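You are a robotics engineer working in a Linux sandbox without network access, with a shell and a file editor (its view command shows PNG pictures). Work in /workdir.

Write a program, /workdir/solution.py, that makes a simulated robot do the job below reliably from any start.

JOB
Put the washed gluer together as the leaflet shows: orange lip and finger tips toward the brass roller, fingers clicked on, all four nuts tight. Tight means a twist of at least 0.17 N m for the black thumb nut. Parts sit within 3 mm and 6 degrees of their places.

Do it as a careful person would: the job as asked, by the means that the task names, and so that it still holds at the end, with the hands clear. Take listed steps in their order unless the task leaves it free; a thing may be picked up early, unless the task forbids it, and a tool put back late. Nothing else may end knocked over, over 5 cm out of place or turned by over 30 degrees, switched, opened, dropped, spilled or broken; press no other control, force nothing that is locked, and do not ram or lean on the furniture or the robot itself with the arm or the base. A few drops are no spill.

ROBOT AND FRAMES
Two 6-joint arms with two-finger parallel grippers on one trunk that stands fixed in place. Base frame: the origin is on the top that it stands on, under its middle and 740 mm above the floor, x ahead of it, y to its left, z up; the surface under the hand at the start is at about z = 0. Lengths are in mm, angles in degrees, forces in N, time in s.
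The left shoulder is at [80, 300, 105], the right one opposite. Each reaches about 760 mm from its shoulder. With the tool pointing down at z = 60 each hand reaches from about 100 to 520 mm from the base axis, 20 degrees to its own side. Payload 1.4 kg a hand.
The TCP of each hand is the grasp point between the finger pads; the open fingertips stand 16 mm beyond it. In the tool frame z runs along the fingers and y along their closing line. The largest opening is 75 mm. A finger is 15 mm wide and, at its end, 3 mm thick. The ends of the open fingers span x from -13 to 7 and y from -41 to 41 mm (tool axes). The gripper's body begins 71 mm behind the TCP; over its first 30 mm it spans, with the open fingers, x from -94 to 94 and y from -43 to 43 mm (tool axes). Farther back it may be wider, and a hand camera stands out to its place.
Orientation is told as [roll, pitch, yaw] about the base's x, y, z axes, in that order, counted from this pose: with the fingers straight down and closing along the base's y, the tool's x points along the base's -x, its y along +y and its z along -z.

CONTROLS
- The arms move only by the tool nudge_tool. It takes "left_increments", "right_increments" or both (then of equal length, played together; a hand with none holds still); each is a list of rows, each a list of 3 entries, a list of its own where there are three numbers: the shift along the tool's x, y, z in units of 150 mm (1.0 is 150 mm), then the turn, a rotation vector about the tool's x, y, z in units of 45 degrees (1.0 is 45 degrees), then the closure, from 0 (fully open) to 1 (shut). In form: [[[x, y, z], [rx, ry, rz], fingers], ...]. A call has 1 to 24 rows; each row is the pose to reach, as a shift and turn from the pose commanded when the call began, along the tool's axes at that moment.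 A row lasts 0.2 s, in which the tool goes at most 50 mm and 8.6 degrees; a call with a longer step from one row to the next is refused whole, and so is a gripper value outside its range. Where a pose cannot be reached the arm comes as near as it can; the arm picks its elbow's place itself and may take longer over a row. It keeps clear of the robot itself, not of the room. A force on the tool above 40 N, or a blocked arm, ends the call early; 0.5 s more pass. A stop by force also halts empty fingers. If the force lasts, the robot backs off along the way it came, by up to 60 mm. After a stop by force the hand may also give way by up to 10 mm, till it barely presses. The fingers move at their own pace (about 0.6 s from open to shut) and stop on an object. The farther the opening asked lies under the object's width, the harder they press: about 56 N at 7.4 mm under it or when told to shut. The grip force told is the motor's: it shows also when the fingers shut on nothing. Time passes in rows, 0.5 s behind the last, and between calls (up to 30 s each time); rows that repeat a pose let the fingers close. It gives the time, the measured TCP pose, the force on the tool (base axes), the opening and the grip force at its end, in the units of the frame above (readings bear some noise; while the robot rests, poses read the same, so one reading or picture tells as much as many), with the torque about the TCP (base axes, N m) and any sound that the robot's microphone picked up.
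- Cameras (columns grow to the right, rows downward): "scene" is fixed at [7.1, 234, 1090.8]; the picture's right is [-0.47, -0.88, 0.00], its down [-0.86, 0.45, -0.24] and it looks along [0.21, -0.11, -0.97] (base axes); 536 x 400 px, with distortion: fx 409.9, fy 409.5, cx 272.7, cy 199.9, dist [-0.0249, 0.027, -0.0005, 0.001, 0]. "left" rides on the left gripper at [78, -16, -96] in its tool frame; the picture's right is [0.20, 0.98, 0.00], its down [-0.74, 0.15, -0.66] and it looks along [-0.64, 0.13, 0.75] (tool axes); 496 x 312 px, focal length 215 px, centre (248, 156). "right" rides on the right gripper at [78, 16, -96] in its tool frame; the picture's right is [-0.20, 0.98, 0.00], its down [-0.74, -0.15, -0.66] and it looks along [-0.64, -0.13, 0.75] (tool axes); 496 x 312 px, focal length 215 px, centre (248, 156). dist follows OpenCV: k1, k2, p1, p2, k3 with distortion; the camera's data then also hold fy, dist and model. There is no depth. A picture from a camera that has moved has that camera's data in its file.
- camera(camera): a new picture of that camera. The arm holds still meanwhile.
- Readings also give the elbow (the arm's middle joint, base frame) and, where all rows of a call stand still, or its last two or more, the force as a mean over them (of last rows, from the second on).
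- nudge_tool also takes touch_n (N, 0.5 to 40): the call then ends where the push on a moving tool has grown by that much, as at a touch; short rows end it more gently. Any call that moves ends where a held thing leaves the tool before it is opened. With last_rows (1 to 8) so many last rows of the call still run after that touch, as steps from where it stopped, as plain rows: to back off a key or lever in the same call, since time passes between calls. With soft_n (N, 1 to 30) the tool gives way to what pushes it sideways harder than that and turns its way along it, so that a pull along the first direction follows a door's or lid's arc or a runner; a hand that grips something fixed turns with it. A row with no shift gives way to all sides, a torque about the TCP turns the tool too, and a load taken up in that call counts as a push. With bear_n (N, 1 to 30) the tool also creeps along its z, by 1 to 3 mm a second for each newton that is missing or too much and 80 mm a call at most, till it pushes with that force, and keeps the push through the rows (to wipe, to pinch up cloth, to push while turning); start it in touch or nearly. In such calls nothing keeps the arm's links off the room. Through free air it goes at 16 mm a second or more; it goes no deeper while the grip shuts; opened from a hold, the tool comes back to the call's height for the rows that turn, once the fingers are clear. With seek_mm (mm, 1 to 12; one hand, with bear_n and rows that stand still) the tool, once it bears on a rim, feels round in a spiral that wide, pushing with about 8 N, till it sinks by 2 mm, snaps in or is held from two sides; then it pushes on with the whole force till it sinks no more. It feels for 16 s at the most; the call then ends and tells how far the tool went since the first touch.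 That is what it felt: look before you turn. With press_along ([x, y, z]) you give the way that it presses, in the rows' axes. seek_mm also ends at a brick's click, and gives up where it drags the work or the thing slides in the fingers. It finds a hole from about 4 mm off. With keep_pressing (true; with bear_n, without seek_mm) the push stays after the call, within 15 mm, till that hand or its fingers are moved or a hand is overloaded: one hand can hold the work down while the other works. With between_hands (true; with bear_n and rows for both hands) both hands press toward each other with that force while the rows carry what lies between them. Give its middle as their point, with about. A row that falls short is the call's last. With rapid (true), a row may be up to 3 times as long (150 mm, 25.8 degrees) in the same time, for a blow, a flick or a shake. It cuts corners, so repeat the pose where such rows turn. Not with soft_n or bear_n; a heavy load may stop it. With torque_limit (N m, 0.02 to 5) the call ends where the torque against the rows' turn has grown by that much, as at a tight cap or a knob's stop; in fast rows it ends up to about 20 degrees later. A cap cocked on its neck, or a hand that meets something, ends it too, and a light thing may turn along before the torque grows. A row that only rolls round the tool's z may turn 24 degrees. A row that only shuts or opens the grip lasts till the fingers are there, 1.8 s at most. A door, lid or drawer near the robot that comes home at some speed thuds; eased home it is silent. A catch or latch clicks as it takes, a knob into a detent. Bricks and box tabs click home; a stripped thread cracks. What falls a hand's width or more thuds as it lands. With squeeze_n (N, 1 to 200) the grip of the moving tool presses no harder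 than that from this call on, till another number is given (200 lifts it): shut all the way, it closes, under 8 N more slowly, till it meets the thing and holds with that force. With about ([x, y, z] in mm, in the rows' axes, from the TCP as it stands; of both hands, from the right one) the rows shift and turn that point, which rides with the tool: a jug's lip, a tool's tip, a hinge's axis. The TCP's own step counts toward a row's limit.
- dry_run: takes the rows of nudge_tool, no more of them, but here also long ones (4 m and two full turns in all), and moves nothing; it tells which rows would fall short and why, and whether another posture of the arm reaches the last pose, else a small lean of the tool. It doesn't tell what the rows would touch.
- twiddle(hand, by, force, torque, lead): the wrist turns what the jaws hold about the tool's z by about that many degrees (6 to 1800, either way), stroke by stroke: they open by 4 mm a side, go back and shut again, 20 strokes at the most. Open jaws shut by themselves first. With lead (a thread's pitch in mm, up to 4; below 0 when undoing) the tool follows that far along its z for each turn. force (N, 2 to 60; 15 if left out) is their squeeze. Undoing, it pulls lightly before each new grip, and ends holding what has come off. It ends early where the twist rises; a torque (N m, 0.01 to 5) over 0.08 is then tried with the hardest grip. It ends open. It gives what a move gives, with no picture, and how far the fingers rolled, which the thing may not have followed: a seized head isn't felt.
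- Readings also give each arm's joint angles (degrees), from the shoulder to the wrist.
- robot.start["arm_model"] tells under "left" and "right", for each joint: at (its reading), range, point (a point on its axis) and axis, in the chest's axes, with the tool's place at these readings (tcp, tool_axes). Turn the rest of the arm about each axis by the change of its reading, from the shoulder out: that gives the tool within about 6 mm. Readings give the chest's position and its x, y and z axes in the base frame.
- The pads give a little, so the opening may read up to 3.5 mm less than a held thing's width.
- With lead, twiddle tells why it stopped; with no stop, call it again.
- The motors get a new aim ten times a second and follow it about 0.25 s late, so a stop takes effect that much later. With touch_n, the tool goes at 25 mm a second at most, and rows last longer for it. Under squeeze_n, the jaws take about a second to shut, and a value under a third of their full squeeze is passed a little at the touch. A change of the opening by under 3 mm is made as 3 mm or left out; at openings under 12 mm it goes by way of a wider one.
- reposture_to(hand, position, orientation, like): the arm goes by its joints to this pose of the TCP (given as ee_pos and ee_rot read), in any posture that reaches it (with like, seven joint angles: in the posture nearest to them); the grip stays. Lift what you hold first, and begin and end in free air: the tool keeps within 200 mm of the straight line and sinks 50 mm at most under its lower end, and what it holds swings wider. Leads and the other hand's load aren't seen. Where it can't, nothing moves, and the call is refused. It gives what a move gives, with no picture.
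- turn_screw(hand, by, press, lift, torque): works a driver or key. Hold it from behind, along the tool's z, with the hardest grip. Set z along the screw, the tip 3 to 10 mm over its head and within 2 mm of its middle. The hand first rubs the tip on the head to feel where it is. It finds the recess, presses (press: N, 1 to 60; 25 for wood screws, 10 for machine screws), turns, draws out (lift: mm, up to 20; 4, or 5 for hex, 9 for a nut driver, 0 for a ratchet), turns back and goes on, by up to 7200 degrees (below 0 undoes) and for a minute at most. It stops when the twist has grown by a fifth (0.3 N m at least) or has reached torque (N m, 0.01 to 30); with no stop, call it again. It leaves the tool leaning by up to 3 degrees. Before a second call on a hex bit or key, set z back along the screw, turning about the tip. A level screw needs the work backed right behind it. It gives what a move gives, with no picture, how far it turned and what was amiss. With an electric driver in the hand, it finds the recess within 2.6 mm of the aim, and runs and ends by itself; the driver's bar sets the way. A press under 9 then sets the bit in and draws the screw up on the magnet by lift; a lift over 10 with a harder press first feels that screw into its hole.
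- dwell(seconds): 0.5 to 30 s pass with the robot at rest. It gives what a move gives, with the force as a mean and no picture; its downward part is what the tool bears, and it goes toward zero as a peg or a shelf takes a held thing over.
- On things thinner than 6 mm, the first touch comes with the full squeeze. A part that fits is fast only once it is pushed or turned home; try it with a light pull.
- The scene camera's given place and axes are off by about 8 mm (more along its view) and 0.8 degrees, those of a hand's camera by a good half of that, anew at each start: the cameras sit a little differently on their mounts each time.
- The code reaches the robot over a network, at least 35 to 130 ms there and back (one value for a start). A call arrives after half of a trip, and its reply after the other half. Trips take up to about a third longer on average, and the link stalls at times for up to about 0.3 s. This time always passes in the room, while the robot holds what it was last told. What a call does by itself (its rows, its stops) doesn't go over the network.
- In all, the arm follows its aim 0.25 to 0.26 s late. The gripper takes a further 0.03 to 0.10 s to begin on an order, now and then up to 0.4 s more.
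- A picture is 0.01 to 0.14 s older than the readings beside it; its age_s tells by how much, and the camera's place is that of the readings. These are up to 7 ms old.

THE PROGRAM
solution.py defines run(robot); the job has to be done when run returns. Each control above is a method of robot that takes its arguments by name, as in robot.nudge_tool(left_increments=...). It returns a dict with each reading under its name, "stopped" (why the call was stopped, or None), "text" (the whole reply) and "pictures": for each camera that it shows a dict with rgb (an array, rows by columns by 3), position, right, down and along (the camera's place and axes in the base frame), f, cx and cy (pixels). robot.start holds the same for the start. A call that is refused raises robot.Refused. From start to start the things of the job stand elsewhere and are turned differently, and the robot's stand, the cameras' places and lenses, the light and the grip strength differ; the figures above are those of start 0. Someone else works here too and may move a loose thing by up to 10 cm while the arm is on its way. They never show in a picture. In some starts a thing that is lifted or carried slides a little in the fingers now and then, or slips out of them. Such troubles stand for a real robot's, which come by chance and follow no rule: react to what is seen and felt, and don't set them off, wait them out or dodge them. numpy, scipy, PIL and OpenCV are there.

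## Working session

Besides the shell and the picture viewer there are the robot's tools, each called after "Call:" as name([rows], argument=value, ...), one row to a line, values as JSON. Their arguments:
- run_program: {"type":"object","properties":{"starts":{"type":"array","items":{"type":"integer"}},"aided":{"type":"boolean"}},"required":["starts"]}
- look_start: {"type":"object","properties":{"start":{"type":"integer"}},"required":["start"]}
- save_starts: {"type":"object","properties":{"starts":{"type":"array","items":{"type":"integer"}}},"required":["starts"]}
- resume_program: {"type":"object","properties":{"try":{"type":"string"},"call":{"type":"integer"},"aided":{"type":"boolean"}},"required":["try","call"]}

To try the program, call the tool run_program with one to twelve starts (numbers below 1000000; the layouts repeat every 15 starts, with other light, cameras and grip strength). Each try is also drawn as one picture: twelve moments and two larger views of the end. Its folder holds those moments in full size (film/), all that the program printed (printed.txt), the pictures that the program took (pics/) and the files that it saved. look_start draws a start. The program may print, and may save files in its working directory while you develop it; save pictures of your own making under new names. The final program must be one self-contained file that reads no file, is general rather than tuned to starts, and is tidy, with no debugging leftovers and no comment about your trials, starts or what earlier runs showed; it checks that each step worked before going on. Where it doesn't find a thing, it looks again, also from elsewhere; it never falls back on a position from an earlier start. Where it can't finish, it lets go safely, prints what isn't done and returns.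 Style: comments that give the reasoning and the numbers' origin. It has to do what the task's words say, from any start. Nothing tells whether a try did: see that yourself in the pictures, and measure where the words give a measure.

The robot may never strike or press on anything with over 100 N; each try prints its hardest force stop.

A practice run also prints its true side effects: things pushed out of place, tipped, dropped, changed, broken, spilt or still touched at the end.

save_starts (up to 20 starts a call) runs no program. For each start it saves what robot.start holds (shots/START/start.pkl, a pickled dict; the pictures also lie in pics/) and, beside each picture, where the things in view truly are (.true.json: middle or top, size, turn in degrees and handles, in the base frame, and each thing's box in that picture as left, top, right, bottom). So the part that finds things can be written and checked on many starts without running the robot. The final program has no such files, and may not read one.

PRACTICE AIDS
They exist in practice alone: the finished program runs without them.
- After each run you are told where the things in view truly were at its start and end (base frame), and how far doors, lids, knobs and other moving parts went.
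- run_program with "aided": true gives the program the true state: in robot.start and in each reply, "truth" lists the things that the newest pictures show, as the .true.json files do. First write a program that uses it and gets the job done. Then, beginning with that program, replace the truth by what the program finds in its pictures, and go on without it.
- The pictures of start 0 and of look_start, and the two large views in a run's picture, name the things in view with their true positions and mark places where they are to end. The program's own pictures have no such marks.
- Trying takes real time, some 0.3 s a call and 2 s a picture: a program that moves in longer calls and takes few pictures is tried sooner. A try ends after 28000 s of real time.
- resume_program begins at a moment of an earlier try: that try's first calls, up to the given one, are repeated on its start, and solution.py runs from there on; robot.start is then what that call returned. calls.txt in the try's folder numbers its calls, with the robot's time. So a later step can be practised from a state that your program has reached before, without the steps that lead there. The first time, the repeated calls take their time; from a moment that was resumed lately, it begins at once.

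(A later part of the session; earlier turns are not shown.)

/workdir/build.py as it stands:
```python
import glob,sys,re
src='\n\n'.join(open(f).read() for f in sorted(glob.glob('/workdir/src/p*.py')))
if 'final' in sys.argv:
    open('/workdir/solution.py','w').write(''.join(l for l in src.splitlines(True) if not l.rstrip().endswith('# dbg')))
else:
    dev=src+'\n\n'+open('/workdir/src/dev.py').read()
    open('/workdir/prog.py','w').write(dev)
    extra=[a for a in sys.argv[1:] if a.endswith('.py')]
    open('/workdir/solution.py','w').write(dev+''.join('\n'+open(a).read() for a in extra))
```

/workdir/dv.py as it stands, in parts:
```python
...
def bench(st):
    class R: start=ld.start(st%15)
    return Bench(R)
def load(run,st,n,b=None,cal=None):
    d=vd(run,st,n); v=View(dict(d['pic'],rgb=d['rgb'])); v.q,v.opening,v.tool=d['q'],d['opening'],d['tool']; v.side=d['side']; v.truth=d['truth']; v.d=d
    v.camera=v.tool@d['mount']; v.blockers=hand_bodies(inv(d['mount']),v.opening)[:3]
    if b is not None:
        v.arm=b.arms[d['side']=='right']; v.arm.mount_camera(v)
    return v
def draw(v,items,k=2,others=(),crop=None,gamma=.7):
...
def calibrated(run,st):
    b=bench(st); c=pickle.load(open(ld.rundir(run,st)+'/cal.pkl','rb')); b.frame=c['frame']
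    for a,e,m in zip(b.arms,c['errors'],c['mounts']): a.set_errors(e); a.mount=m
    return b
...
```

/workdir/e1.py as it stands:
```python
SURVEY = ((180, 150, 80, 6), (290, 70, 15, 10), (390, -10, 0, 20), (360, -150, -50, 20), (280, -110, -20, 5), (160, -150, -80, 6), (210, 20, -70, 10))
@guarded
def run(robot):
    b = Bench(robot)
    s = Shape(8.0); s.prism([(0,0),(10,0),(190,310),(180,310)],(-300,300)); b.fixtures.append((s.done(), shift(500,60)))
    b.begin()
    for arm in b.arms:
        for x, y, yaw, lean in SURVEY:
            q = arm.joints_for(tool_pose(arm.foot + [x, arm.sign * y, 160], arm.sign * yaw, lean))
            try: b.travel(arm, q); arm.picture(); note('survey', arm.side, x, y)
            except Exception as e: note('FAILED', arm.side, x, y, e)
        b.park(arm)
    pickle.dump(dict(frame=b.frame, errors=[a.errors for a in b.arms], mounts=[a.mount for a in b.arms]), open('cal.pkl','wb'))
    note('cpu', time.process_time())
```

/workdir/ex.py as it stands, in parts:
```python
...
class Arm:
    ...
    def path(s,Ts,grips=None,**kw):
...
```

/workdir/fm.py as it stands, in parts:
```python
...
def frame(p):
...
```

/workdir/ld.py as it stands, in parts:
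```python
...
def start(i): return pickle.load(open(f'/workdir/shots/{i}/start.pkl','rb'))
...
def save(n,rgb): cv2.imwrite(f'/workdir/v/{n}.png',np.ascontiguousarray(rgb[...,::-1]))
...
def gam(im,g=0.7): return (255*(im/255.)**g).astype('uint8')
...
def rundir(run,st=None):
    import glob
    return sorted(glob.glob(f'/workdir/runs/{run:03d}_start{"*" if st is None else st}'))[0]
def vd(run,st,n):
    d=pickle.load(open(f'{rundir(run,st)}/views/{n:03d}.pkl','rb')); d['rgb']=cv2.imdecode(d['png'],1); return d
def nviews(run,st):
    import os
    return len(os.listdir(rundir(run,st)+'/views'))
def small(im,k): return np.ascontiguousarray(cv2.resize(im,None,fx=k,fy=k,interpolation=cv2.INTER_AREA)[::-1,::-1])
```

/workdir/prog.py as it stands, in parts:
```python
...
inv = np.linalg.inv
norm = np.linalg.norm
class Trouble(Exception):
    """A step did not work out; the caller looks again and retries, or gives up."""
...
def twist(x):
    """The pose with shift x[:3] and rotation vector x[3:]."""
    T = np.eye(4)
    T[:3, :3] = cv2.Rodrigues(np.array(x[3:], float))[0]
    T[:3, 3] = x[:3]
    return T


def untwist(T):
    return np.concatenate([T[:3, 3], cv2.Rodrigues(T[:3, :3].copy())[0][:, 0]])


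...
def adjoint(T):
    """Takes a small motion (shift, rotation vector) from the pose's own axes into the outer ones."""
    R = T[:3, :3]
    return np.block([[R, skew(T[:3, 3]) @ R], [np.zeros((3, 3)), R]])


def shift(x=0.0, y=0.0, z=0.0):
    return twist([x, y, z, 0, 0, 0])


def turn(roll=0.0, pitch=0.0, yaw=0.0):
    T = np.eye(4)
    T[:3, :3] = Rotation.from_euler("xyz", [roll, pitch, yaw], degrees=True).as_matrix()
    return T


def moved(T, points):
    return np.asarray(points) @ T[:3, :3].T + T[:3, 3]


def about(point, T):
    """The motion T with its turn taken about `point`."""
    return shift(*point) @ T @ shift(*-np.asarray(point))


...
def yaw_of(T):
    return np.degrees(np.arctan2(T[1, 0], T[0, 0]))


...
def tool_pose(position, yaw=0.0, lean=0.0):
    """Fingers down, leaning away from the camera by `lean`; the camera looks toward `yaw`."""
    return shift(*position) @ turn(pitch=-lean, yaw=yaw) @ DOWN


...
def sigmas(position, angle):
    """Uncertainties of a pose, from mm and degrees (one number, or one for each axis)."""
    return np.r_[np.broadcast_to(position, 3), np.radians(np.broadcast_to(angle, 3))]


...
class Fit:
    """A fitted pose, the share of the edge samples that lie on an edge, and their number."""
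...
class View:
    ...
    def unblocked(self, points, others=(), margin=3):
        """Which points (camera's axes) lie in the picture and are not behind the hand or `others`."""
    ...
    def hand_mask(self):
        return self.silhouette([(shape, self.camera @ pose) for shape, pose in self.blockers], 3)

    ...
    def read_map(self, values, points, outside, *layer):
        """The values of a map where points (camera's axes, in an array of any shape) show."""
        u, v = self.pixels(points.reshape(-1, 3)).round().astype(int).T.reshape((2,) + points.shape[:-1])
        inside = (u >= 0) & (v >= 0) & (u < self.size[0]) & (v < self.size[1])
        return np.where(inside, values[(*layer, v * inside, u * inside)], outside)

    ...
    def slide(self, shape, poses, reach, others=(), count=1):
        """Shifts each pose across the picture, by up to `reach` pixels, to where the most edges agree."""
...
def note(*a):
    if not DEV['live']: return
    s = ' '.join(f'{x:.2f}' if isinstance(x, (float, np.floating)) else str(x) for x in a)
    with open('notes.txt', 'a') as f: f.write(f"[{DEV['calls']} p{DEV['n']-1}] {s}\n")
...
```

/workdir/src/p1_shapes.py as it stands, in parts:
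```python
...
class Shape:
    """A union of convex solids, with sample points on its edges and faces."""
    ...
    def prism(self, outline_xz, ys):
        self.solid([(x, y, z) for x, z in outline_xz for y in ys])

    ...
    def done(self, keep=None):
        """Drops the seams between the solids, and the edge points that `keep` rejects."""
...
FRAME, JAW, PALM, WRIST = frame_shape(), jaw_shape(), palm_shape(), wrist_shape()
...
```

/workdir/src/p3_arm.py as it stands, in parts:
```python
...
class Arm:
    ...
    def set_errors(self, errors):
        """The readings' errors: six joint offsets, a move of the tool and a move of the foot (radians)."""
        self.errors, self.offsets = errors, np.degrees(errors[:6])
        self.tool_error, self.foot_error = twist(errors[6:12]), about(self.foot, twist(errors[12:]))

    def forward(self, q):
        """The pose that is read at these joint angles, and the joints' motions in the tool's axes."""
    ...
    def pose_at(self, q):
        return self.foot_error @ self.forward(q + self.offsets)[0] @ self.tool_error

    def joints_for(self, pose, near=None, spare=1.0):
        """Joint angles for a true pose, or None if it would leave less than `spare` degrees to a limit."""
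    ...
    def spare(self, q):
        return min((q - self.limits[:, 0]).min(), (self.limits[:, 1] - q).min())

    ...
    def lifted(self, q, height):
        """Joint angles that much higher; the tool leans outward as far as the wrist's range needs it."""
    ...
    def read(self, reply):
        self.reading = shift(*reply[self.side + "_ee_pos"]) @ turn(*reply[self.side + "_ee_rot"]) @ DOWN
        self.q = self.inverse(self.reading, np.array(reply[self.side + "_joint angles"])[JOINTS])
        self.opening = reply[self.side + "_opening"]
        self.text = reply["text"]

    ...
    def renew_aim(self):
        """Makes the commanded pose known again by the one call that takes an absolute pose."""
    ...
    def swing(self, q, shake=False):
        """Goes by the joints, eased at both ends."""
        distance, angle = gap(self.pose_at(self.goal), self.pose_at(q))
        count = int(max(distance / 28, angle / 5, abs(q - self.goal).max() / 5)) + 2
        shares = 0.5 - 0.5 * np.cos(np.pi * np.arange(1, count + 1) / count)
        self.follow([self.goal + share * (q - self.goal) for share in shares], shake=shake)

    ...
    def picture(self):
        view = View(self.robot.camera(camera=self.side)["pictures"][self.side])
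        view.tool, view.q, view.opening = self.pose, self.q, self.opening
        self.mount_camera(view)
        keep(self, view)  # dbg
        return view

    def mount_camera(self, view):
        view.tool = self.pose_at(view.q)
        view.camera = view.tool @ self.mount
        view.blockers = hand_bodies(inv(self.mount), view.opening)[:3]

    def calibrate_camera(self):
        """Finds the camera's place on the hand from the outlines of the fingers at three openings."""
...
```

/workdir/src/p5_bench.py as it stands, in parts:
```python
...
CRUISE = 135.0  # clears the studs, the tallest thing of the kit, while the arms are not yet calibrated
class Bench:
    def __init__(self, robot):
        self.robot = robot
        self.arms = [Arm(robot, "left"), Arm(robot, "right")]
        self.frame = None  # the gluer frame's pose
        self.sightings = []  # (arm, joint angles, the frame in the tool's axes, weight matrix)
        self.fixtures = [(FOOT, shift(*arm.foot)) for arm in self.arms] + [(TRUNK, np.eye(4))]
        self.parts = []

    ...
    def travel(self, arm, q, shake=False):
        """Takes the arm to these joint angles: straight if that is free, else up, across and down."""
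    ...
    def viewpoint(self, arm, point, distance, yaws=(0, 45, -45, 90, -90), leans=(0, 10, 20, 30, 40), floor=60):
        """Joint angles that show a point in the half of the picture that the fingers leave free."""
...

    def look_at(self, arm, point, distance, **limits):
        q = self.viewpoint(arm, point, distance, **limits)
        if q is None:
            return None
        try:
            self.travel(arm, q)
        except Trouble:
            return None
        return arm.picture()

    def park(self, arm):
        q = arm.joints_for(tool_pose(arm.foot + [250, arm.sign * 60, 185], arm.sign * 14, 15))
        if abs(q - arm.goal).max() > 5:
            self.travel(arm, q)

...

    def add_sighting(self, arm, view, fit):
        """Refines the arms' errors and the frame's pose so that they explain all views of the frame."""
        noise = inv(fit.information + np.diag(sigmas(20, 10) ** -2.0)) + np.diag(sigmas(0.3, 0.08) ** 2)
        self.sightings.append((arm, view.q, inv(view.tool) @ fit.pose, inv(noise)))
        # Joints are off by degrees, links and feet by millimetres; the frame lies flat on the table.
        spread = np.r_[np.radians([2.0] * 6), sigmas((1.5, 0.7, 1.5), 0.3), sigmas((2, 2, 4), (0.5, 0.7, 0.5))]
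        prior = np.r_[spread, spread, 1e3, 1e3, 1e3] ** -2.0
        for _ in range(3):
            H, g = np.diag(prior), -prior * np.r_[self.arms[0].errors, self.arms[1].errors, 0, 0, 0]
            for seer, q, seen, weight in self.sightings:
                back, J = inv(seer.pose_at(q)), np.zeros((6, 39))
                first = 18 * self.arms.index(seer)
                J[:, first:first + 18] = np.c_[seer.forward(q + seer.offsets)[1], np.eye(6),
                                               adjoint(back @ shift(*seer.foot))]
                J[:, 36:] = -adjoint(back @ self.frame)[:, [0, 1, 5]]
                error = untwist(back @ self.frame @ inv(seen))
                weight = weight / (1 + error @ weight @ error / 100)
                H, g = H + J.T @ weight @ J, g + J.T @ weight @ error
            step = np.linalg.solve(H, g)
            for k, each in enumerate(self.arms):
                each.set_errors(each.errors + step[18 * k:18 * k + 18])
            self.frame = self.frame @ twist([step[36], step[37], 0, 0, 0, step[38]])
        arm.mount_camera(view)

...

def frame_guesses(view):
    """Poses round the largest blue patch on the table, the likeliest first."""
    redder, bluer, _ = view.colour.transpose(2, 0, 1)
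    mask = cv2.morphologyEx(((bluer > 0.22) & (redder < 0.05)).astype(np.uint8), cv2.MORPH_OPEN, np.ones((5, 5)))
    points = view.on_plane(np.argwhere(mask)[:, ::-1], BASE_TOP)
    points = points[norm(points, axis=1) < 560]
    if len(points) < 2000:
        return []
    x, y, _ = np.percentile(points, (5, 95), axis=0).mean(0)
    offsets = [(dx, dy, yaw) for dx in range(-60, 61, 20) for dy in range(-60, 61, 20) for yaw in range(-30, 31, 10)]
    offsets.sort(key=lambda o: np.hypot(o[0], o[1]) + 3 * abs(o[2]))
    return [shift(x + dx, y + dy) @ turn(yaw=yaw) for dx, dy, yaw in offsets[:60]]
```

View /workdir/start0/pics/000_scene.png

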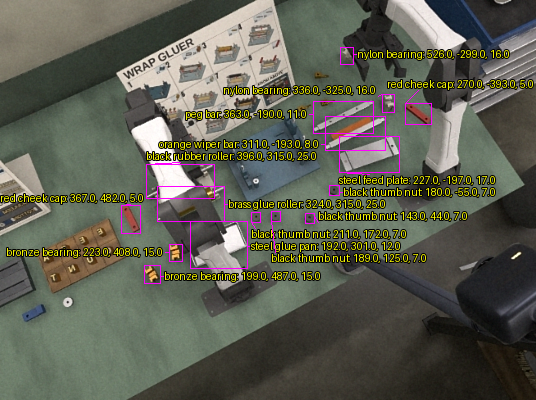

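```bash
cd /workdir && python3 - <<'E'
s=open('src/p5_bench.py').read()
a=s.index('    def add_sighting'); b=s.index('def frame_guesses')
s=s[:a]+'''    def adjust(self):
        """Refines the arms' errors and the frame's pose so that they explain all sightings of the frame."""
        # Joints are off by degrees, links and feet by millimetres; the frame lies flat on the table.
        spread = np.r_[np.radians([2.0] * 6), sigmas((1.5, 0.7, 1.5), 0.3), sigmas((2, 2, 4), (0.5, 0.7, 0.5))]
        prior = np.r_[spread, spread, 1e3, 1e3, 1e3] ** -2.0
        for _ in range(3):
            H, g = np.diag(prior), -prior * np.r_[self.arms[0].errors, self.arms[1].errors, 0, 0, 0]
            for view, (seen, weight) in self.sightings.items():
                arm = view.arm
                back, J = inv(arm.pose_at(view.q)), np.zeros((6, 39))
                first = 18 * self.arms.index(arm)
                J[:, first:first + 18] = np.c_[arm.forward(view.q + arm.offsets)[1], np.eye(6),
                                               adjoint(back @ shift(*arm.foot))]
                J[:, 36:] = -adjoint(back @ self.frame)[:, [0, 1, 5]]
                error = untwist(back @ self.frame @ inv(seen))
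                weight = weight / (1 + error @ weight @ error / 100)
                H, g = H + J.T @ weight @ J, g + J.T @ weight @ error
            step = np.linalg.solve(H, g)
            for k, arm in enumerate(self.arms):
                arm.set_errors(arm.errors + step[18 * k:18 * k + 18])
            self.frame = self.frame @ twist([step[36], step[37], 0, 0, 0, step[38]])

    def sight_frame(self, view, guesses, tilts=(0,), reach=20):
        """Looks for the frame round the guesses, allowing for a camera that is off by the tilts."""
        view.arm.mount_camera(view)
        self.sightings.pop(view, None)
        best = Fit(None)
        for guess in guesses:
            poses = [about(view.tool[:3, 3], turn(a, b)) @ guess @ turn(yaw=yaw)
                     for a in tilts for b in tilts for yaw in tilts]
            for pose in view.slide(FRAME, poses, reach, count=4):
                fit = view.fit(FRAME, pose, sigmas(15, 5), view.tool, reaches=(8, 8, 6, 6, 5, 4, 3, 2, 1.5, 1.5))
                if fit.count > 200 and fit.share > best.share:
                    best = fit
            if best.share > 0.8:
                break
        note('frame', view.arm.side, best.share, best.count, '' if self.frame is None or best.pose is None else untwist(inv(self.frame) @ best.pose) * U)  # dbg
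        if best.share < 0.7:  # a wrong place gives about 0.6, the right one 0.85
            return False
        if self.frame is None:
            self.frame = shift(*best.pose[:2, 3]) @ turn(yaw=yaw_of(best.pose))
        noise = inv(best.information + np.diag(sigmas(20, 10) ** -2.0)) + np.diag(sigmas(0.3, 0.08) ** 2)
        self.sightings[view] = inv(view.tool) @ best.pose, inv(noise)
        return True

    def calibrate(self, arm):
        """Looks at the frame from many postures, which shows the errors of the arm's readings."""
        unsure = (-4, 0, 4)
        for point in ((330, 0, 0), (330, 150, 0), (330, -150, 0)):
            view = self.look_at(arm, point if self.frame is None else self.frame[:3, 3], 330, floor=CRUISE)
            if view is not None:
                arm.calibrate_camera()
                arm.mount_camera(view)
                if self.sight_frame(view, frame_guesses(view) if self.frame is None else [self.frame], unsure):
                    break
        else:
            raise Trouble("the frame was not found")
        views = [view]
        for x, y, distance, yaw, lean in ((0, 40, 300, 45, 10), (-30, 60, 270, 85, 0), (0, 0, 260, 20, 35),
                                          (30, -20, 260, -10, 10), (0, 0, 300, -45, 15), (-40, 50, 280, -85, 0),
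                                          (-20, -40, 270, -60, 30), (0, 70, 260, 0, 0)):
            self.adjust()
            view = self.look_at(arm, moved(self.frame, (x, arm.sign * y, 20)), distance, yaws=(yaw, 0.6 * yaw),
                                leans=range(lean, 45, 8), floor=CRUISE - 10)
            if view is not None:
                views.append(view)
                self.sight_frame(view, [self.frame]) or self.sight_frame(view, [self.frame], unsure)
        self.adjust()
        return views

    def survey(self, arm):
        """Pictures of the table in a fan round the arm's foot; each shows a strip 170 mm wide and 500 mm long."""
        views = []
        for bearing in (50, 30, 10, -10, -30, -48, -65):
            yaw = arm.sign * bearing
            place = arm.foot + moved(turn(yaw=yaw), (270, 0, 160))
            q = arm.joints_for(tool_pose(place, yaw - arm.sign * 90, -10))
            try:
                if q is not None:
                    self.travel(arm, q)
                    views.append(arm.picture())
            except Trouble:
                note('survey failed', arm.side, bearing)  # dbg
                continue
        return views

    def begin(self):
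        """Calibrates the arms and gives the pictures taken on the way."""
        for arm in self.arms:
            arm.swing(arm.lifted(arm.goal, 70))
            arm.renew_aim()
        views = []
        for arm in self.arms:
            views += self.calibrate(arm) + self.survey(arm)
            self.park(arm)
        for _ in range(2):  # now that the errors are roughly known, a wrong first fit can be put right
            for view in views:
                self.sight_frame(view, [self.frame], reach=8)
            self.adjust()
        for view in views:
            view.arm.mount_camera(view)
        note('errors', *[arm.errors * np.r_[[57.3] * 6, U, U] for arm in self.arms], untwist(self.frame) * U)  # dbg
        return views


'''+s[b:]
s=s.replace("self.sightings = []  # (arm, joint angles, the frame in the tool's axes, weight matrix)","self.sightings = {}  # for each view, the frame in the tool's axes and a weight matrix")
open('src/p5_bench.py','w').write(s)
s=open('src/p3_arm.py').read()
s=s.replace("view.tool, view.q, view.opening = self.pose, self.q, self.opening","view.arm, view.q, view.opening = self, self.q, self.opening")
open('src/p3_arm.py','w').write(s)
open('e1.py','w').write('''
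@guarded
def run(robot):
    b = Bench(robot)
    s = Shape(8.0); s.prism([(0,0),(10,0),(190,310),(180,310)],(-300,300)); b.fixtures.append((s.done(), shift(500,60)))
    b.begin()
    pickle.dump(dict(frame=b.frame, errors=[a.errors for a in b.arms], mounts=[a.mount for a in b.arms]), open('cal.pkl','wb'))
''')
E
python3 build.py e1.py && python3 - <<'E'
import sys; sys.path.insert(0,'/workdir')
from dv import *
b=bench(0)
for arm in b.arms:
  for bearing in (50, 30, 10, -10, -30, -48, -65):
    yaw = arm.sign * bearing
    place = arm.foot + moved(turn(yaw=yaw), (270, 0, 160))
    q = arm.joints_for(tool_pose(place, yaw - arm.sign * 90, -10)); print(q, None if q is None else arm.spare(q))
  print(arm.limits.T)
E
```

```text
[-35.03   2.52  96.4   83.7   99.66 -74.81] 4.299185809020912
[-15.03   2.52  96.4   83.7   99.66 -74.81] 4.299185809020898
[  4.97   2.52  96.4   83.7   99.66 -74.81] 4.299185809020813
[ 24.97   2.52  96.4   83.7   99.66 -74.81] 4.299185809020912
[ 44.97   2.52  96.4   83.7   99.66 -74.81] 4.299185809020884
[ 62.97   2.52  96.4   83.7   99.66 -74.81] 4.299185809020884
[ 79.97   2.52  96.4   83.7   99.66 -74.81] 4.299185809020798
[[-148.  -88.    2.  -88.    2. -118.]
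 [ 173.  118.  175.   88.  178.  118.]]
[-35.04   2.51  96.41  83.69  99.65 -74.82] 4.305035516197023
[-15.04   2.51  96.41  83.69  99.65 -74.82] 4.305035516080338
[  4.96   2.51  96.41  83.69  99.65 -74.82] 4.305035516080437
[ 24.96   2.51  96.41  83.69  99.65 -74.82] 4.305035516080366
[ 44.96   2.51  96.41  83.69  99.65 -74.82] 4.305035516197023
[ 62.96   2.51  96.41  83.69  99.65 -74.82] 4.305035516080352
[ 79.96   2.51  96.41  83.69  99.65 -74.82] 4.305035516197023
[[-148.  -88.    2.  -88.    2. -118.]
 [ 173.  118.  175.   88.  178.  118.]]
```

```bash
cd /workdir && python3 - <<'E'
s=open('src/p5_bench.py').read()
a=s.index("            yaw = arm.sign * bearing\n"); b=s.index("        return views\n\n    def begin")
s=s[:a]+'''            yaw = arm.sign * bearing
            for radius in (270, 245, 220):  # an offset of the wrist's joint may shorten the reach
                place = arm.foot + moved(turn(yaw=yaw), (radius, 0, 160))
                q = arm.joints_for(tool_pose(place, yaw - arm.sign * 90, -10), spare=2)
                view = self.look_from(arm, q)
                if view is not None:
                    views.append(view)
                    break
'''+s[b:]
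a=s.index("    def look_at"); b=s.index("    def park")
s=s[:a]+'''    def look_from(self, arm, q):
        """A picture taken at these joint angles, or None if the arm cannot get there."""
        if q is None:
            return None
        try:
            self.travel(arm, q)
        except Trouble:
            return None
        return arm.picture()

    def look_at(self, arm, point, distance, **limits):
        return self.look_from(arm, self.viewpoint(arm, point, distance, **limits))

'''+s[b:]
open('src/p5_bench.py','w').write(s)
E
python3 build.py e1.py
```

```text
(no output)
```

Call:
run_program(starts=[17,18,19,24,26,28,29], aided=true)

```text
start 17: the program ran to its end; ended at 104 s after 106 calls; force stops 0; side effects: none; picture: runs/013_start17/film.png
truly, at the start (base frame, mm): bronze bearing middle [150.0, 425.0, 15.0], turned -115.0 degrees; nylon bearing middle [207.0, -353.0, 16.0], turned -62.0 degrees; bronze bearing middle [344.0, 494.0, 15.0], turned -79.0 degrees; nylon bearing middle [385.0, -317.0, 16.0], turned -52.0 degrees; red cheek cap middle [312.0, -396.0, 5.0], turned -91.0 degrees; steel glue pan middle [239.0, 284.0, 12.0], turned -95.0 degrees; brass glue roller middle [324.0, 315.0, 25.0], turned -90.0 degrees; black rubber roller middle [396.0, 315.0, 25.0], turned -90.0 degrees; orange wiper bar middle [315.0, -179.0, 8.0], turned -91.0 degrees; peg bar middle [372.0, -180.0, 11.0], turned -94.0 degrees; steel feed plate middle [222.0, -163.0, 17.0], turned -96.0 degrees; black thumb nut middle [146.0, 26.0, 7.0], turned -83.0 degrees; black thumb nut middle [222.0, 115.0, 7.0], turned -98.0 degrees; black thumb nut middle [194.0, 42.0, 7.0], turned -95.0 degrees; black thumb nut middle [167.0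, -49.0, 7.0], turned -99.0 degrees; brass stripper finger middle [418.0, -109.0, 7.0], turned -9.0 degrees
truly, at the end (base frame, mm): bronze bearing middle [150.0, 425.0, 15.0], turned -115.0 degrees; nylon bearing middle [207.0, -353.0, 16.0], turned -62.0 degrees; nylon bearing middle [385.0, -317.0, 16.0], turned -52.0 degrees; red cheek cap middle [312.0, -396.0, 5.0], turned -91.0 degrees; steel glue pan middle [239.0, 284.0, 12.0], turned -95.0 degrees; brass glue roller middle [324.0, 315.0, 25.0], turned -90.0 degrees; black rubber roller middle [396.0, 315.0, 25.0], turned -90.0 degrees; orange wiper bar middle [315.0, -179.0, 8.0], turned -91.0 degrees; peg bar middle [372.0, -180.0, 11.0], turned -94.0 degrees; steel feed plate middle [222.0, -163.0, 17.0], turned -96.0 degrees; black thumb nut middle [146.0, 26.0, 7.0], turned -83.0 degrees; black thumb nut middle [222.0, 115.0, 7.0], turned -98.0 degrees; black thumb nut middle [194.0, 42.0, 7.0], turned -95.0 degrees; black thumb nut middle [167.0, -49.0, 7.0], turned -99.0 degrees; brass stripper finger middle [418.0, -109.0, 7.0], turned -9.0 degrees; brass stripper finger middle [440.0, -169.0, 7.0], turned 5.0 degrees

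start 18: the program ran to its end; ended at 123 s after 121 calls; force stops 0; side effects: none; picture: runs/013_start18/film.png
truly, at the start (base frame, mm): bronze bearing middle [162.0, 420.0, 15.0], turned -96.0 degrees; nylon bearing middle [225.0, -349.0, 16.0], turned -105.0 degrees; red cheek cap middle [363.0, 474.0, 5.0], turned -59.0 degrees; bronze bearing middle [223.0, 413.0, 15.0], turned -100.0 degrees; nylon bearing middle [484.0, -332.0, 16.0], turned -108.0 degrees; red cheek cap middle [225.0, -297.0, 5.0], turned -112.0 degrees; steel glue pan middle [214.0, 293.0, 12.0], turned -64.0 degrees; brass glue roller middle [324.0, 315.0, 25.0], turned -90.0 degrees; black rubber roller middle [396.0, 315.0, 25.0], turned -90.0 degrees; orange wiper bar middle [302.0, -186.0, 8.0], turned -89.0 degrees; peg bar middle [350.0, -175.0, 11.0], turned -88.0 degrees; steel feed plate middle [233.0, -170.0, 17.0], turned -93.0 degrees; black thumb nut middle [165.0, 55.0, 7.0], turned -77.0 degrees; black thumb nut middle [193.0, 138.0, 7.0], turned -116.0 degrees; black thumb nut middle [169.0, 10.0, 7.0], turned -85.0 degrees; black thumb nut middle [219.0, -48.0, 7.0], turned -110.0 degrees
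truly, at the end (base frame, mm): bronze bearing middle [162.0, 420.0, 15.0], turned -96.0 degrees; nylon bearing middle [225.0, -349.0, 16.0], turned -105.0 degrees; red cheek cap middle [363.0, 474.0, 5.0], turned -59.0 degrees; bronze bearing middle [223.0, 413.0, 15.0], turned -100.0 degrees; nylon bearing middle [484.0, -332.0, 16.0], turned -108.0 degrees; red cheek cap middle [225.0, -297.0, 5.0], turned -112.0 degrees; steel glue pan middle [214.0, 293.0, 12.0], turned -64.0 degrees; brass glue roller middle [324.0, 315.0, 25.0], turned -90.0 degrees; black rubber roller middle [396.0, 315.0, 25.0], turned -90.0 degrees; orange wiper bar middle [302.0, -186.0, 8.0], turned -89.0 degrees; peg bar middle [350.0, -175.0, 11.0], turned -88.0 degrees; steel feed plate middle [233.0, -170.0, 17.0], turned -93.0 degrees; black thumb nut middle [165.0, 55.0, 7.0], turned -77.0 degrees; black thumb nut middle [193.0, 138.0, 7.0], turned -116.0 degrees; black thumb nut middle [169.0, 10.0, 7.0], turned -85.0 degrees; black thumb nut middle [219.0, -48.0, 7.0], turned -110.0 degrees

start 19: the program ran to its end; ended at 105 s after 104 calls; force stops 0; side effects: none; picture: runs/013_start19/film.png
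truly, at the start (base frame, mm): nylon bearing middle [379.0, -282.0, 16.0], turned -79.0 degrees; red cheek cap middle [294.0, 482.0, 5.0], turned -75.0 degrees; bronze bearing middle [211.0, 504.0, 15.0], turned -67.0 degrees; nylon bearing middle [485.0, -356.0, 16.0], turned -68.0 degrees; red cheek cap middle [283.0, -390.0, 5.0], turned -108.0 degrees; steel glue pan middle [213.0, 280.0, 12.0], turned -98.0 degrees; brass glue roller middle [324.0, 315.0, 25.0], turned -90.0 degrees; black rubber roller middle [396.0, 315.0, 25.0], turned -90.0 degrees; orange wiper bar middle [291.0, -208.0, 8.0], turned -91.0 degrees; peg bar middle [453.0, -208.0, 11.0], turned -92.0 degrees; steel feed plate middle [106.0, -103.0, 7.0], turned -85.0 degrees; black thumb nut middle [166.0, 96.0, 7.0], turned -105.0 degrees; black thumb nut middle [224.0, 163.0, 7.0], turned -93.0 degrees; black thumb nut middle [186.0, 45.0, 7.0], turned -118.0 degrees; black thumb nut middle [214.0, -57.0, 7.0], turned -74.0 degrees; brass stripper finger middle [476.0, 19.0, 7.0], turned 17.0 degrees
truly, at the end (base frame, mm): bronze bearing middle [253.0, 399.0, 15.0], turned -99.0 degrees; nylon bearing middle [379.0, -282.0, 16.0], turned -79.0 degrees; bronze bearing middle [211.0, 504.0, 15.0], turned -67.0 degrees; nylon bearing middle [485.0, -356.0, 16.0], turned -68.0 degrees; red cheek cap middle [283.0, -390.0, 5.0], turned -108.0 degrees; steel glue pan middle [213.0, 280.0, 12.0], turned -98.0 degrees; brass glue roller middle [324.0, 315.0, 25.0], turned -90.0 degrees; black rubber roller middle [396.0, 315.0, 25.0], turned -90.0 degrees; orange wiper bar middle [291.0, -208.0, 8.0], turned -91.0 degrees; peg bar middle [453.0, -208.0, 11.0], turned -92.0 degrees;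 steel feed plate middle [106.0, -103.0, 7.0], turned -85.0 degrees; black thumb nut middle [166.0, 96.0, 7.0], turned -105.0 degrees; black thumb nut middle [224.0, 163.0, 7.0], turned -93.0 degrees; black thumb nut middle [186.0, 45.0, 7.0], turned -118.0 degrees; black thumb nut middle [214.0, -57.0, 7.0], turned -74.0 degrees; brass stripper finger middle [476.0, 19.0, 7.0], turned 17.0 degrees

start 24: the program ran to its end; ended at 108 s after 106 calls; force stops 0; side effects: none; picture: runs/013_start24/film.png
truly, at the start (base frame, mm): bronze bearing middle [145.0, 412.0, 15.0], turned -74.0 degrees; nylon bearing middle [267.0, -333.0, 16.0], turned -80.0 degrees; red cheek cap middle [429.0, 490.0, 5.0], turned -76.0 degrees; bronze bearing middle [222.0, 430.0, 15.0], turned -88.0 degrees; nylon bearing middle [396.0, -264.0, 16.0], turned -101.0 degrees; red cheek cap middle [192.0, -362.0, 5.0], turned -122.0 degrees; steel glue pan middle [203.0, 287.0, 12.0], turned -98.0 degrees; brass glue roller middle [324.0, 315.0, 25.0], turned -90.0 degrees; black rubber roller middle [396.0, 315.0, 25.0], turned -90.0 degrees; orange wiper bar middle [291.0, -188.0, 8.0], turned -95.0 degrees; peg bar middle [348.0, -185.0, 11.0], turned -89.0 degrees; steel feed plate middle [165.0, -184.0, 7.0], turned -87.0 degrees; black thumb nut middle [148.0, 90.0, 7.0], turned -87.0 degrees; black thumb nut middle [226.0, 155.0, 7.0], turned -94.0 degrees; black thumb nut middle [191.0, 21.0, 7.0], turned -85.0 degrees; black thumb nut middle [214.0, -33.0, 7.0], turned -79.0 degrees
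truly, at the end (base frame, mm): nylon bearing middle [267.0, -333.0, 16.0], turned -80.0 degrees; nylon bearing middle [396.0, -264.0, 16.0], turned -101.0 degrees; red cheek cap middle [192.0, -362.0, 5.0], turned -122.0 degrees; steel glue pan middle [203.0, 287.0, 12.0], turned -98.0 degrees; brass glue roller middle [324.0, 315.0, 25.0], turned -90.0 degrees; black rubber roller middle [396.0, 315.0, 25.0], turned -90.0 degrees; orange wiper bar middle [291.0, -188.0, 8.0], turned -95.0 degrees; peg bar middle [348.0, -185.0, 11.0], turned -89.0 degrees; steel feed plate middle [165.0, -184.0, 7.0], turned -87.0 degrees; black thumb nut middle [148.0, 90.0, 7.0], turned -87.0 degrees; black thumb nut middle [226.0, 155.0, 7.0], turned -94.0 degrees; black thumb nut middle [191.0, 21.0, 7.0], turned -85.0 degrees; black thumb nut middle [214.0, -33.0, 7.0], turned -79.0 degrees; brass stripper finger middle [409.0, -97.0, 7.0], turned -10.0 degrees; brass stripper finger middle [437.0, -170.0, 7.0], turned 7.0 degrees; brass stripper finger middle [468.0, -250.0, 7.0], turned 23.0 degrees

start 26: the program ran to its end; ended at 103 s after 106 calls; force stops 0; side effects: none; picture: runs/013_start26/film.png
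truly, at the start (base frame, mm): bronze bearing middle [250.0, 400.0, 15.0], turned -116.0 degrees; nylon bearing middle [319.0, -331.0, 16.0], turned -89.0 degrees; red cheek cap middle [286.0, 482.0, 5.0], turned -64.0 degrees; bronze bearing middle [143.0, 456.0, 15.0], turned -111.0 degrees; nylon bearing middle [460.0, -340.0, 16.0], turned -76.0 degrees; red cheek cap middle [335.0, -380.0, 5.0], turned -109.0 degrees; steel glue pan middle [205.0, 289.0, 12.0], turned -95.0 degrees; brass glue roller middle [324.0, 315.0, 25.0], turned -90.0 degrees; black rubber roller middle [396.0, 315.0, 25.0], turned -90.0 degrees; orange wiper bar middle [317.0, -206.0, 8.0], turned -91.0 degrees; peg bar middle [369.0, -189.0, 11.0], turned -85.0 degrees; steel feed plate middle [227.0, -191.0, 17.0], turned -96.0 degrees; black thumb nut middle [225.0, 179.0, 7.0], turned -108.0 degrees; black thumb nut middle [170.0, 107.0, 7.0], turned -70.0 degrees; black thumb nut middle [196.0, 45.0, 7.0], turned -93.0 degrees; black thumb nut middle [198.0, -6.0, 7.0], turned -91.0 degrees
truly, at the end (base frame, mm): bronze bearing middle [250.0, 400.0, 15.0], turned -116.0 degrees; nylon bearing middle [319.0, -331.0, 16.0], turned -89.0 degrees; red cheek cap middle [286.0, 482.0, 5.0], turned -64.0 degrees; bronze bearing middle [143.0, 456.0, 15.0], turned -111.0 degrees; nylon bearing middle [460.0, -340.0, 16.0], turned -76.0 degrees; red cheek cap middle [335.0, -380.0, 5.0], turned -109.0 degrees; steel glue pan middle [205.0, 289.0, 12.0], turned -95.0 degrees; brass glue roller middle [324.0, 315.0, 25.0], turned -90.0 degrees; black rubber roller middle [396.0, 315.0, 25.0], turned -90.0 degrees; orange wiper bar middle [317.0, -206.0, 8.0], turned -91.0 degrees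; peg bar middle [369.0, -189.0, 11.0], turned -85.0 degrees; steel feed plate middle [227.0, -191.0, 17.0], turned -96.0 degrees; black thumb nut middle [225.0, 179.0, 7.0], turned -108.0 degrees; black thumb nut middle [170.0, 107.0, 7.0], turned -70.0 degrees; black thumb nut middle [196.0, 45.0, 7.0], turned -93.0 degrees; black thumb nut middle [198.0, -6.0, 7.0], turned -91.0 degrees

start 28: the program ran to its end; ended at 105 s after 103 calls; force stops 0; side effects: none; picture: runs/013_start28/film.png
truly, at the start (base frame, mm): bronze bearing middle [166.0, 401.0, 15.0], turned -105.0 degrees; nylon bearing middle [293.0, -378.0, 16.0], turned -65.0 degrees; red cheek cap middle [192.0, 479.0, 5.0], turned -122.0 degrees; bronze bearing middle [364.0, 505.0, 15.0], turned -79.0 degrees; nylon bearing middle [490.0, -349.0, 16.0], turned -101.0 degrees; red cheek cap middle [176.0, -310.0, 5.0], turned -99.0 degrees; steel glue pan middle [202.0, 286.0, 12.0], turned -75.0 degrees; brass glue roller middle [324.0, 315.0, 25.0], turned -90.0 degrees; black rubber roller middle [396.0, 315.0, 25.0], turned -90.0 degrees; orange wiper bar middle [303.0, -193.0, 8.0], turned -88.0 degrees; peg bar middle [357.0, -208.0, 11.0], turned -86.0 degrees; steel feed plate middle [143.0, -102.0, 7.0], turned -84.0 degrees; black thumb nut middle [165.0, 162.0, 7.0], turned -113.0 degrees; black thumb nut middle [194.0, 101.0, 7.0], turned -76.0 degrees; black thumb nut middle [185.0, 29.0, 7.0], turned -108.0 degrees; black thumb nut middle [219.0, -24.0, 7.0], turned -89.0 degrees
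truly, at the end (base frame, mm): nylon bearing middle [293.0, -378.0, 16.0], turned -65.0 degrees; red cheek cap middle [192.0, 479.0, 5.0], turned -122.0 degrees; bronze bearing middle [364.0, 505.0, 15.0], turned -79.0 degrees; nylon bearing middle [490.0, -349.0, 16.0], turned -101.0 degrees; red cheek cap middle [176.0, -310.0, 5.0], turned -99.0 degrees; steel glue pan middle [202.0, 286.0, 12.0], turned -75.0 degrees; brass glue roller middle [324.0, 315.0, 25.0], turned -90.0 degrees; black rubber roller middle [396.0, 315.0, 25.0], turned -90.0 degrees; orange wiper bar middle [303.0, -193.0, 8.0], turned -88.0 degrees; peg bar middle [357.0, -208.0, 11.0], turned -86.0 degrees; steel feed plate middle [143.0, -102.0, 7.0], turned -84.0 degrees; black thumb nut middle [165.0, 162.0, 7.0], turned -113.0 degrees; black thumb nut middle [194.0, 101.0, 7.0], turned -76.0 degrees; black thumb nut middle [185.0, 29.0, 7.0], turned -108.0 degrees; black thumb nut middle [219.0, -24.0, 7.0], turned -89.0 degrees; brass stripper finger middle [429.0, -109.0, 7.0], turned -3.0 degrees

start 29: the program ran to its end; ended at 101 s after 106 calls; force stops 0; side effects: none; picture: runs/013_start29/film.png
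truly, at the start (base frame, mm): bronze bearing middle [254.0, 411.0, 15.0], turned -53.0 degrees; nylon bearing middle [340.0, -308.0, 16.0], turned -79.0 degrees; red cheek cap middle [304.0, 474.0, 5.0], turned -118.0 degrees; bronze bearing middle [212.0, 477.0, 15.0], turned -105.0 degrees; nylon bearing middle [475.0, -258.0, 16.0], turned -122.0 degrees; red cheek cap middle [165.0, -313.0, 5.0], turned -63.0 degrees; steel glue pan middle [176.0, 290.0, 12.0], turned -102.0 degrees; brass glue roller middle [324.0, 315.0, 25.0], turned -90.0 degrees; black rubber roller middle [396.0, 315.0, 25.0], turned -90.0 degrees; orange wiper bar middle [296.0, -173.0, 8.0], turned -102.0 degrees; peg bar middle [370.0, -175.0, 11.0], turned -87.0 degrees; steel feed plate middle [145.0, -164.0, 7.0], turned -72.0 degrees; black thumb nut middle [150.0, 89.0, 7.0], turned -104.0 degrees; black thumb nut middle [197.0, 119.0, 7.0], turned -96.0 degrees; black thumb nut middle [210.0, 19.0, 7.0], turned -117.0 degrees; black thumb nut middle [180.0, -32.0, 7.0], turned -69.0 degrees
truly, at the end (base frame, mm): nylon bearing middle [340.0, -308.0, 16.0], turned -79.0 degrees; red cheek cap middle [304.0, 474.0, 5.0], turned -118.0 degrees; bronze bearing middle [212.0, 477.0, 15.0], turned -105.0 degrees; nylon bearing middle [475.0, -258.0, 16.0], turned -122.0 degrees; red cheek cap middle [165.0, -313.0, 5.0], turned -63.0 degrees; steel glue pan middle [176.0, 290.0, 12.0], turned -102.0 degrees; brass glue roller middle [324.0, 315.0, 25.0], turned -90.0 degrees; black rubber roller middle [396.0, 315.0, 25.0], turned -90.0 degrees; orange wiper bar middle [296.0, -173.0, 8.0], turned -102.0 degrees; peg bar middle [370.0, -175.0, 11.0], turned -87.0 degrees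; steel feed plate middle [145.0, -164.0, 7.0], turned -72.0 degrees; black thumb nut middle [150.0, 89.0, 7.0], turned -104.0 degrees; black thumb nut middle [197.0, 119.0, 7.0], turned -96.0 degrees; black thumb nut middle [210.0, 19.0, 7.0], turned -117.0 degrees; black thumb nut middle [180.0, -32.0, 7.0], turned -69.0 degrees; brass stripper finger middle [416.0, -110.0, 7.0], turned -2.0 degrees
```

```bash
cd /workdir; grep -h -E "cpu|CRASH|STOP|dry" runs/013_*/notes.txt | cut -c1-200; for s in 17 18 19 24 26 28 29; do python3 -c "
from dv import *
print($s, nviews(13,$s), [l.split()[4] for l in open(ld.rundir(13,$s)+'/notes.txt') if ' frame ' in l][-32:].__repr__().replace(\"'\",'').replace('0.','.'))"; done
cat > t10.py <<'E'
from dv import *
ims=[]
for st in (18,19):
    b=calibrated(13,st); N=nviews(13,st); V=[load(13,st,n,b) for n in range(N) ]; V=[v for v in V if v.opening>70]
    xs,ys=np.meshgrid(np.arange(640,0,-1.5),np.arange(640,-520,-1.5),indexing='ij'); P=np.c_[xs.ravel(),ys.ravel(),xs.ravel()*0+8]
    A=0;W=1e-9
    for v in V:
        c=moved(inv(v.camera),P); w=v.read_map(1.0-v.hand_mask(),c,0)*(c[:,2]>20)*((v.camera[2,3]/norm(c,axis=1))**12)
        A=A+np.stack([v.read_map(v.colour[...,k],c,0) for k in range(3)],-1)*w[:,None]; W=W+w
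    m=(A/W[:,None]).reshape(xs.shape+(3,)); g=m[...,2]
    ims.append(np.clip(110*np.exp(.7*np.dstack([g+m[...,0]-.16,g,g+m[...,1]-.13])),0,255).astype('uint8'))
save('a',tiles(ims,1))
E
python3 t10.py
```

```text
[106 p33] cpu 8.40 real 97.83 clock 103.60
[121 p40] cpu 8.06 real 111.99 clock 122.60
[104 p32] cpu 6.83 real 97.59 clock 104.90
[106 p33] cpu 7.13 real 97.27 clock 107.60
[106 p33] cpu 7.95 real 95.03 clock 102.80
[103 p32] cpu 7.58 real 96.61 clock 105.00
[106 p33] cpu 7.19 real 94.95 clock 101.10
17 34 [.78, .82, .80, .82, .92, .91, .93, .93, .86, .88, .91, .00, .00, .95, .91, .91, .90, .97, .85, .81, .81, .80, .82, .83, .82, .00, .00, .00, .78, .82, .80, .82]
18 41 [.00, .90, .81, .83, .87, .88, .93, .92, .89, .87, .87, .88, .94, .00, .78, .84, .85, .88, .93, .86, .83, .82, .85, .86, .85, .00, .00, .00, .90, .80, .83, .87]
19 33 [.00, .86, .80, .78, .84, .88, .88, .90, .91, .87, .85, .88, .00, .00, .85, .90, .89, .91, .92, .81, .81, .79, .81, .78, .76, .74, .00, .00, .86, .80, .79, .84]
24 34 [.87, .82, .86, .88, .85, .85, .87, .85, .82, .80, .83, .87, .00, .78, .77, .81, .85, .84, .88, .87, .88, .87, .87, .87, .89, .00, .00, .00, .87, .82, .86, .87]
26 34 [.83, .79, .85, .87, .89, .90, .91, .89, .86, .85, .86, .00, .00, .78, .84, .87, .90, .94, .87, .85, .82, .81, .85, .85, .84, .80, .00, .00, .82, .78, .85, .86]
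28 33 [.00, .93, .87, .88, .91, .91, .91, .93, .92, .89, .88, .89, .90, .00, .89, .90, .89, .92, .95, .90, .88, .85, .88, .88, .88, .00, .00, .00, .93, .88, .88, .91]
29 34 [.92, .88, .91, .92, .82, .86, .85, .83, .81, .82, .82, .88, .00, .76, .82, .83, .84, .85, .92, .90, .91, .91, .90, .88, .90, .00, .00, .00, .87, .88, .92, .93]
```

View /workdir/v/a.png

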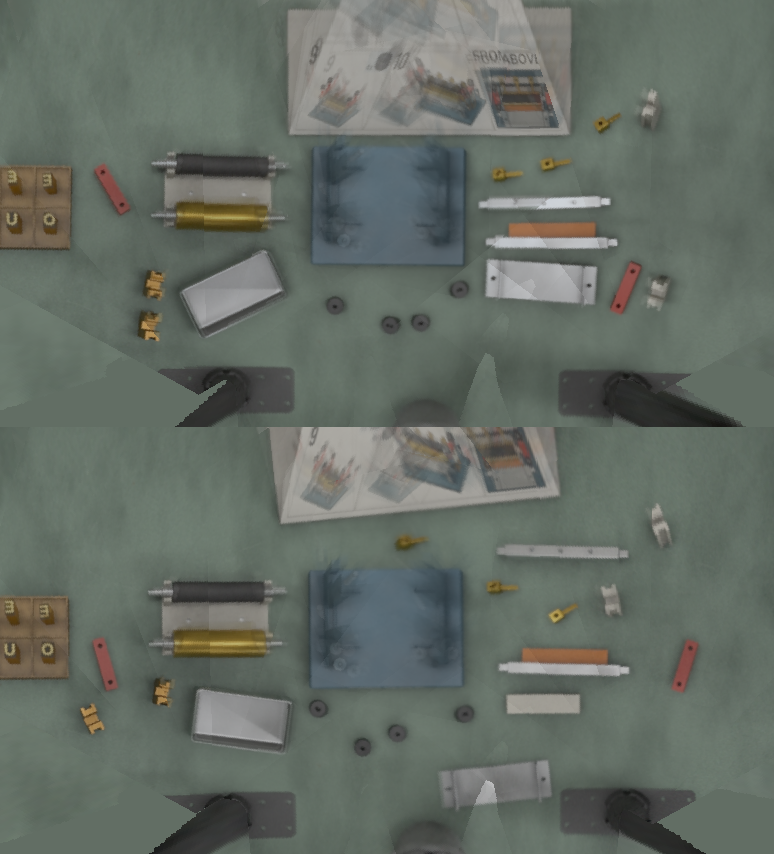

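```bash
cd /workdir && head -12 runs/013_start18/notes.txt | cut -c1-150; python3 -c "
from dv import *
ims=[ld.gam(ld.start(i)['pictures']['scene']['rgb'])[0:250,80:440] for i in (3,4,9)]
ims+=[small(vd(13,18,n)['rgb'],.72) for n in (0,4,14)]
save('a',tiles(ims,3))"
```

```text
[13 p3] mount left 0.94 [ 2.53  3.39  0.61 -0.03  0.21  0.28]
[13 p3] frame left 0.87 1343 
[16 p4] frame left 0.93 1283 [ 1.11  1.98 -1.63  0.48  0.14  0.38]
[19 p5] frame left 0.92 1239 [-0.7  -0.79  0.09  0.01 -0.16  0.04]
[22 p6] frame left 0.88 993 [ 1.4   2.3  -0.27  0.11 -0.03  0.15]
[25 p7] frame left 0.87 1237 [ 0.15 -0.27 -0.55  0.15  0.37 -0.12]
[28 p8] frame left 0.87 1336 [ 0.31 -0.78 -0.38  0.19 -0.38 -0.32]
[31 p9] frame left 0.88 1121 [-0.91 -0.32 -0.26  0.2  -0.02 -0.12]
[64 p20] mount right 0.93 [-0.09 -1.43 -0.17 -0.23 -0.39  0.21]
[64 p20] frame right 0.59 1081 [ 7.95 24.76 10.14  5.63 -3.69 -1.11]
[73 p24] mount right 0.95 [ 0.1   0.07 -0.01  0.04 -0.04  0.02]
[73 p24] frame right 0.62 1074 [10.2  17.95 15.59  1.52 -3.84 -1.23]
```

View /workdir/v/a.png

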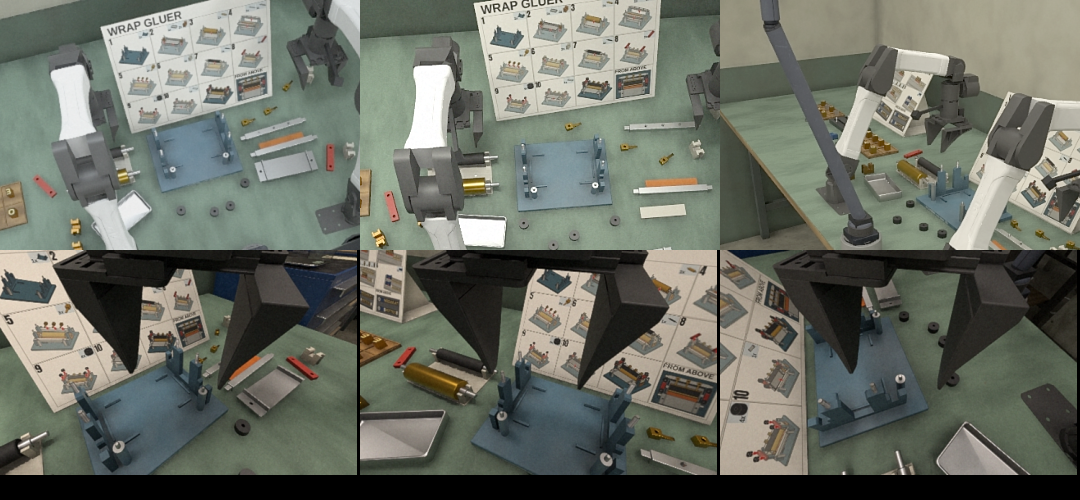

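```bash
cd /workdir && cat > t11.py <<'E'
from dv import *
# cradle close-ups
b=calibrated(13,19); N=nviews(13,19)
P=shift(360,315,10)
V=[load(13,19,n,b) for n in range(N)]
V=[v for v in V if v.opening>70 and v.unblocked(moved(inv(v.camera),np.array([[360,315,10.],[360,230,10],[360,400,10]]))).all()]
save('a',tiles([draw(v,[],k=3,crop=((360,315,10),170,120)) for v in V[:4]],2))
E
python3 t11.py
```

```text
(no output)
```

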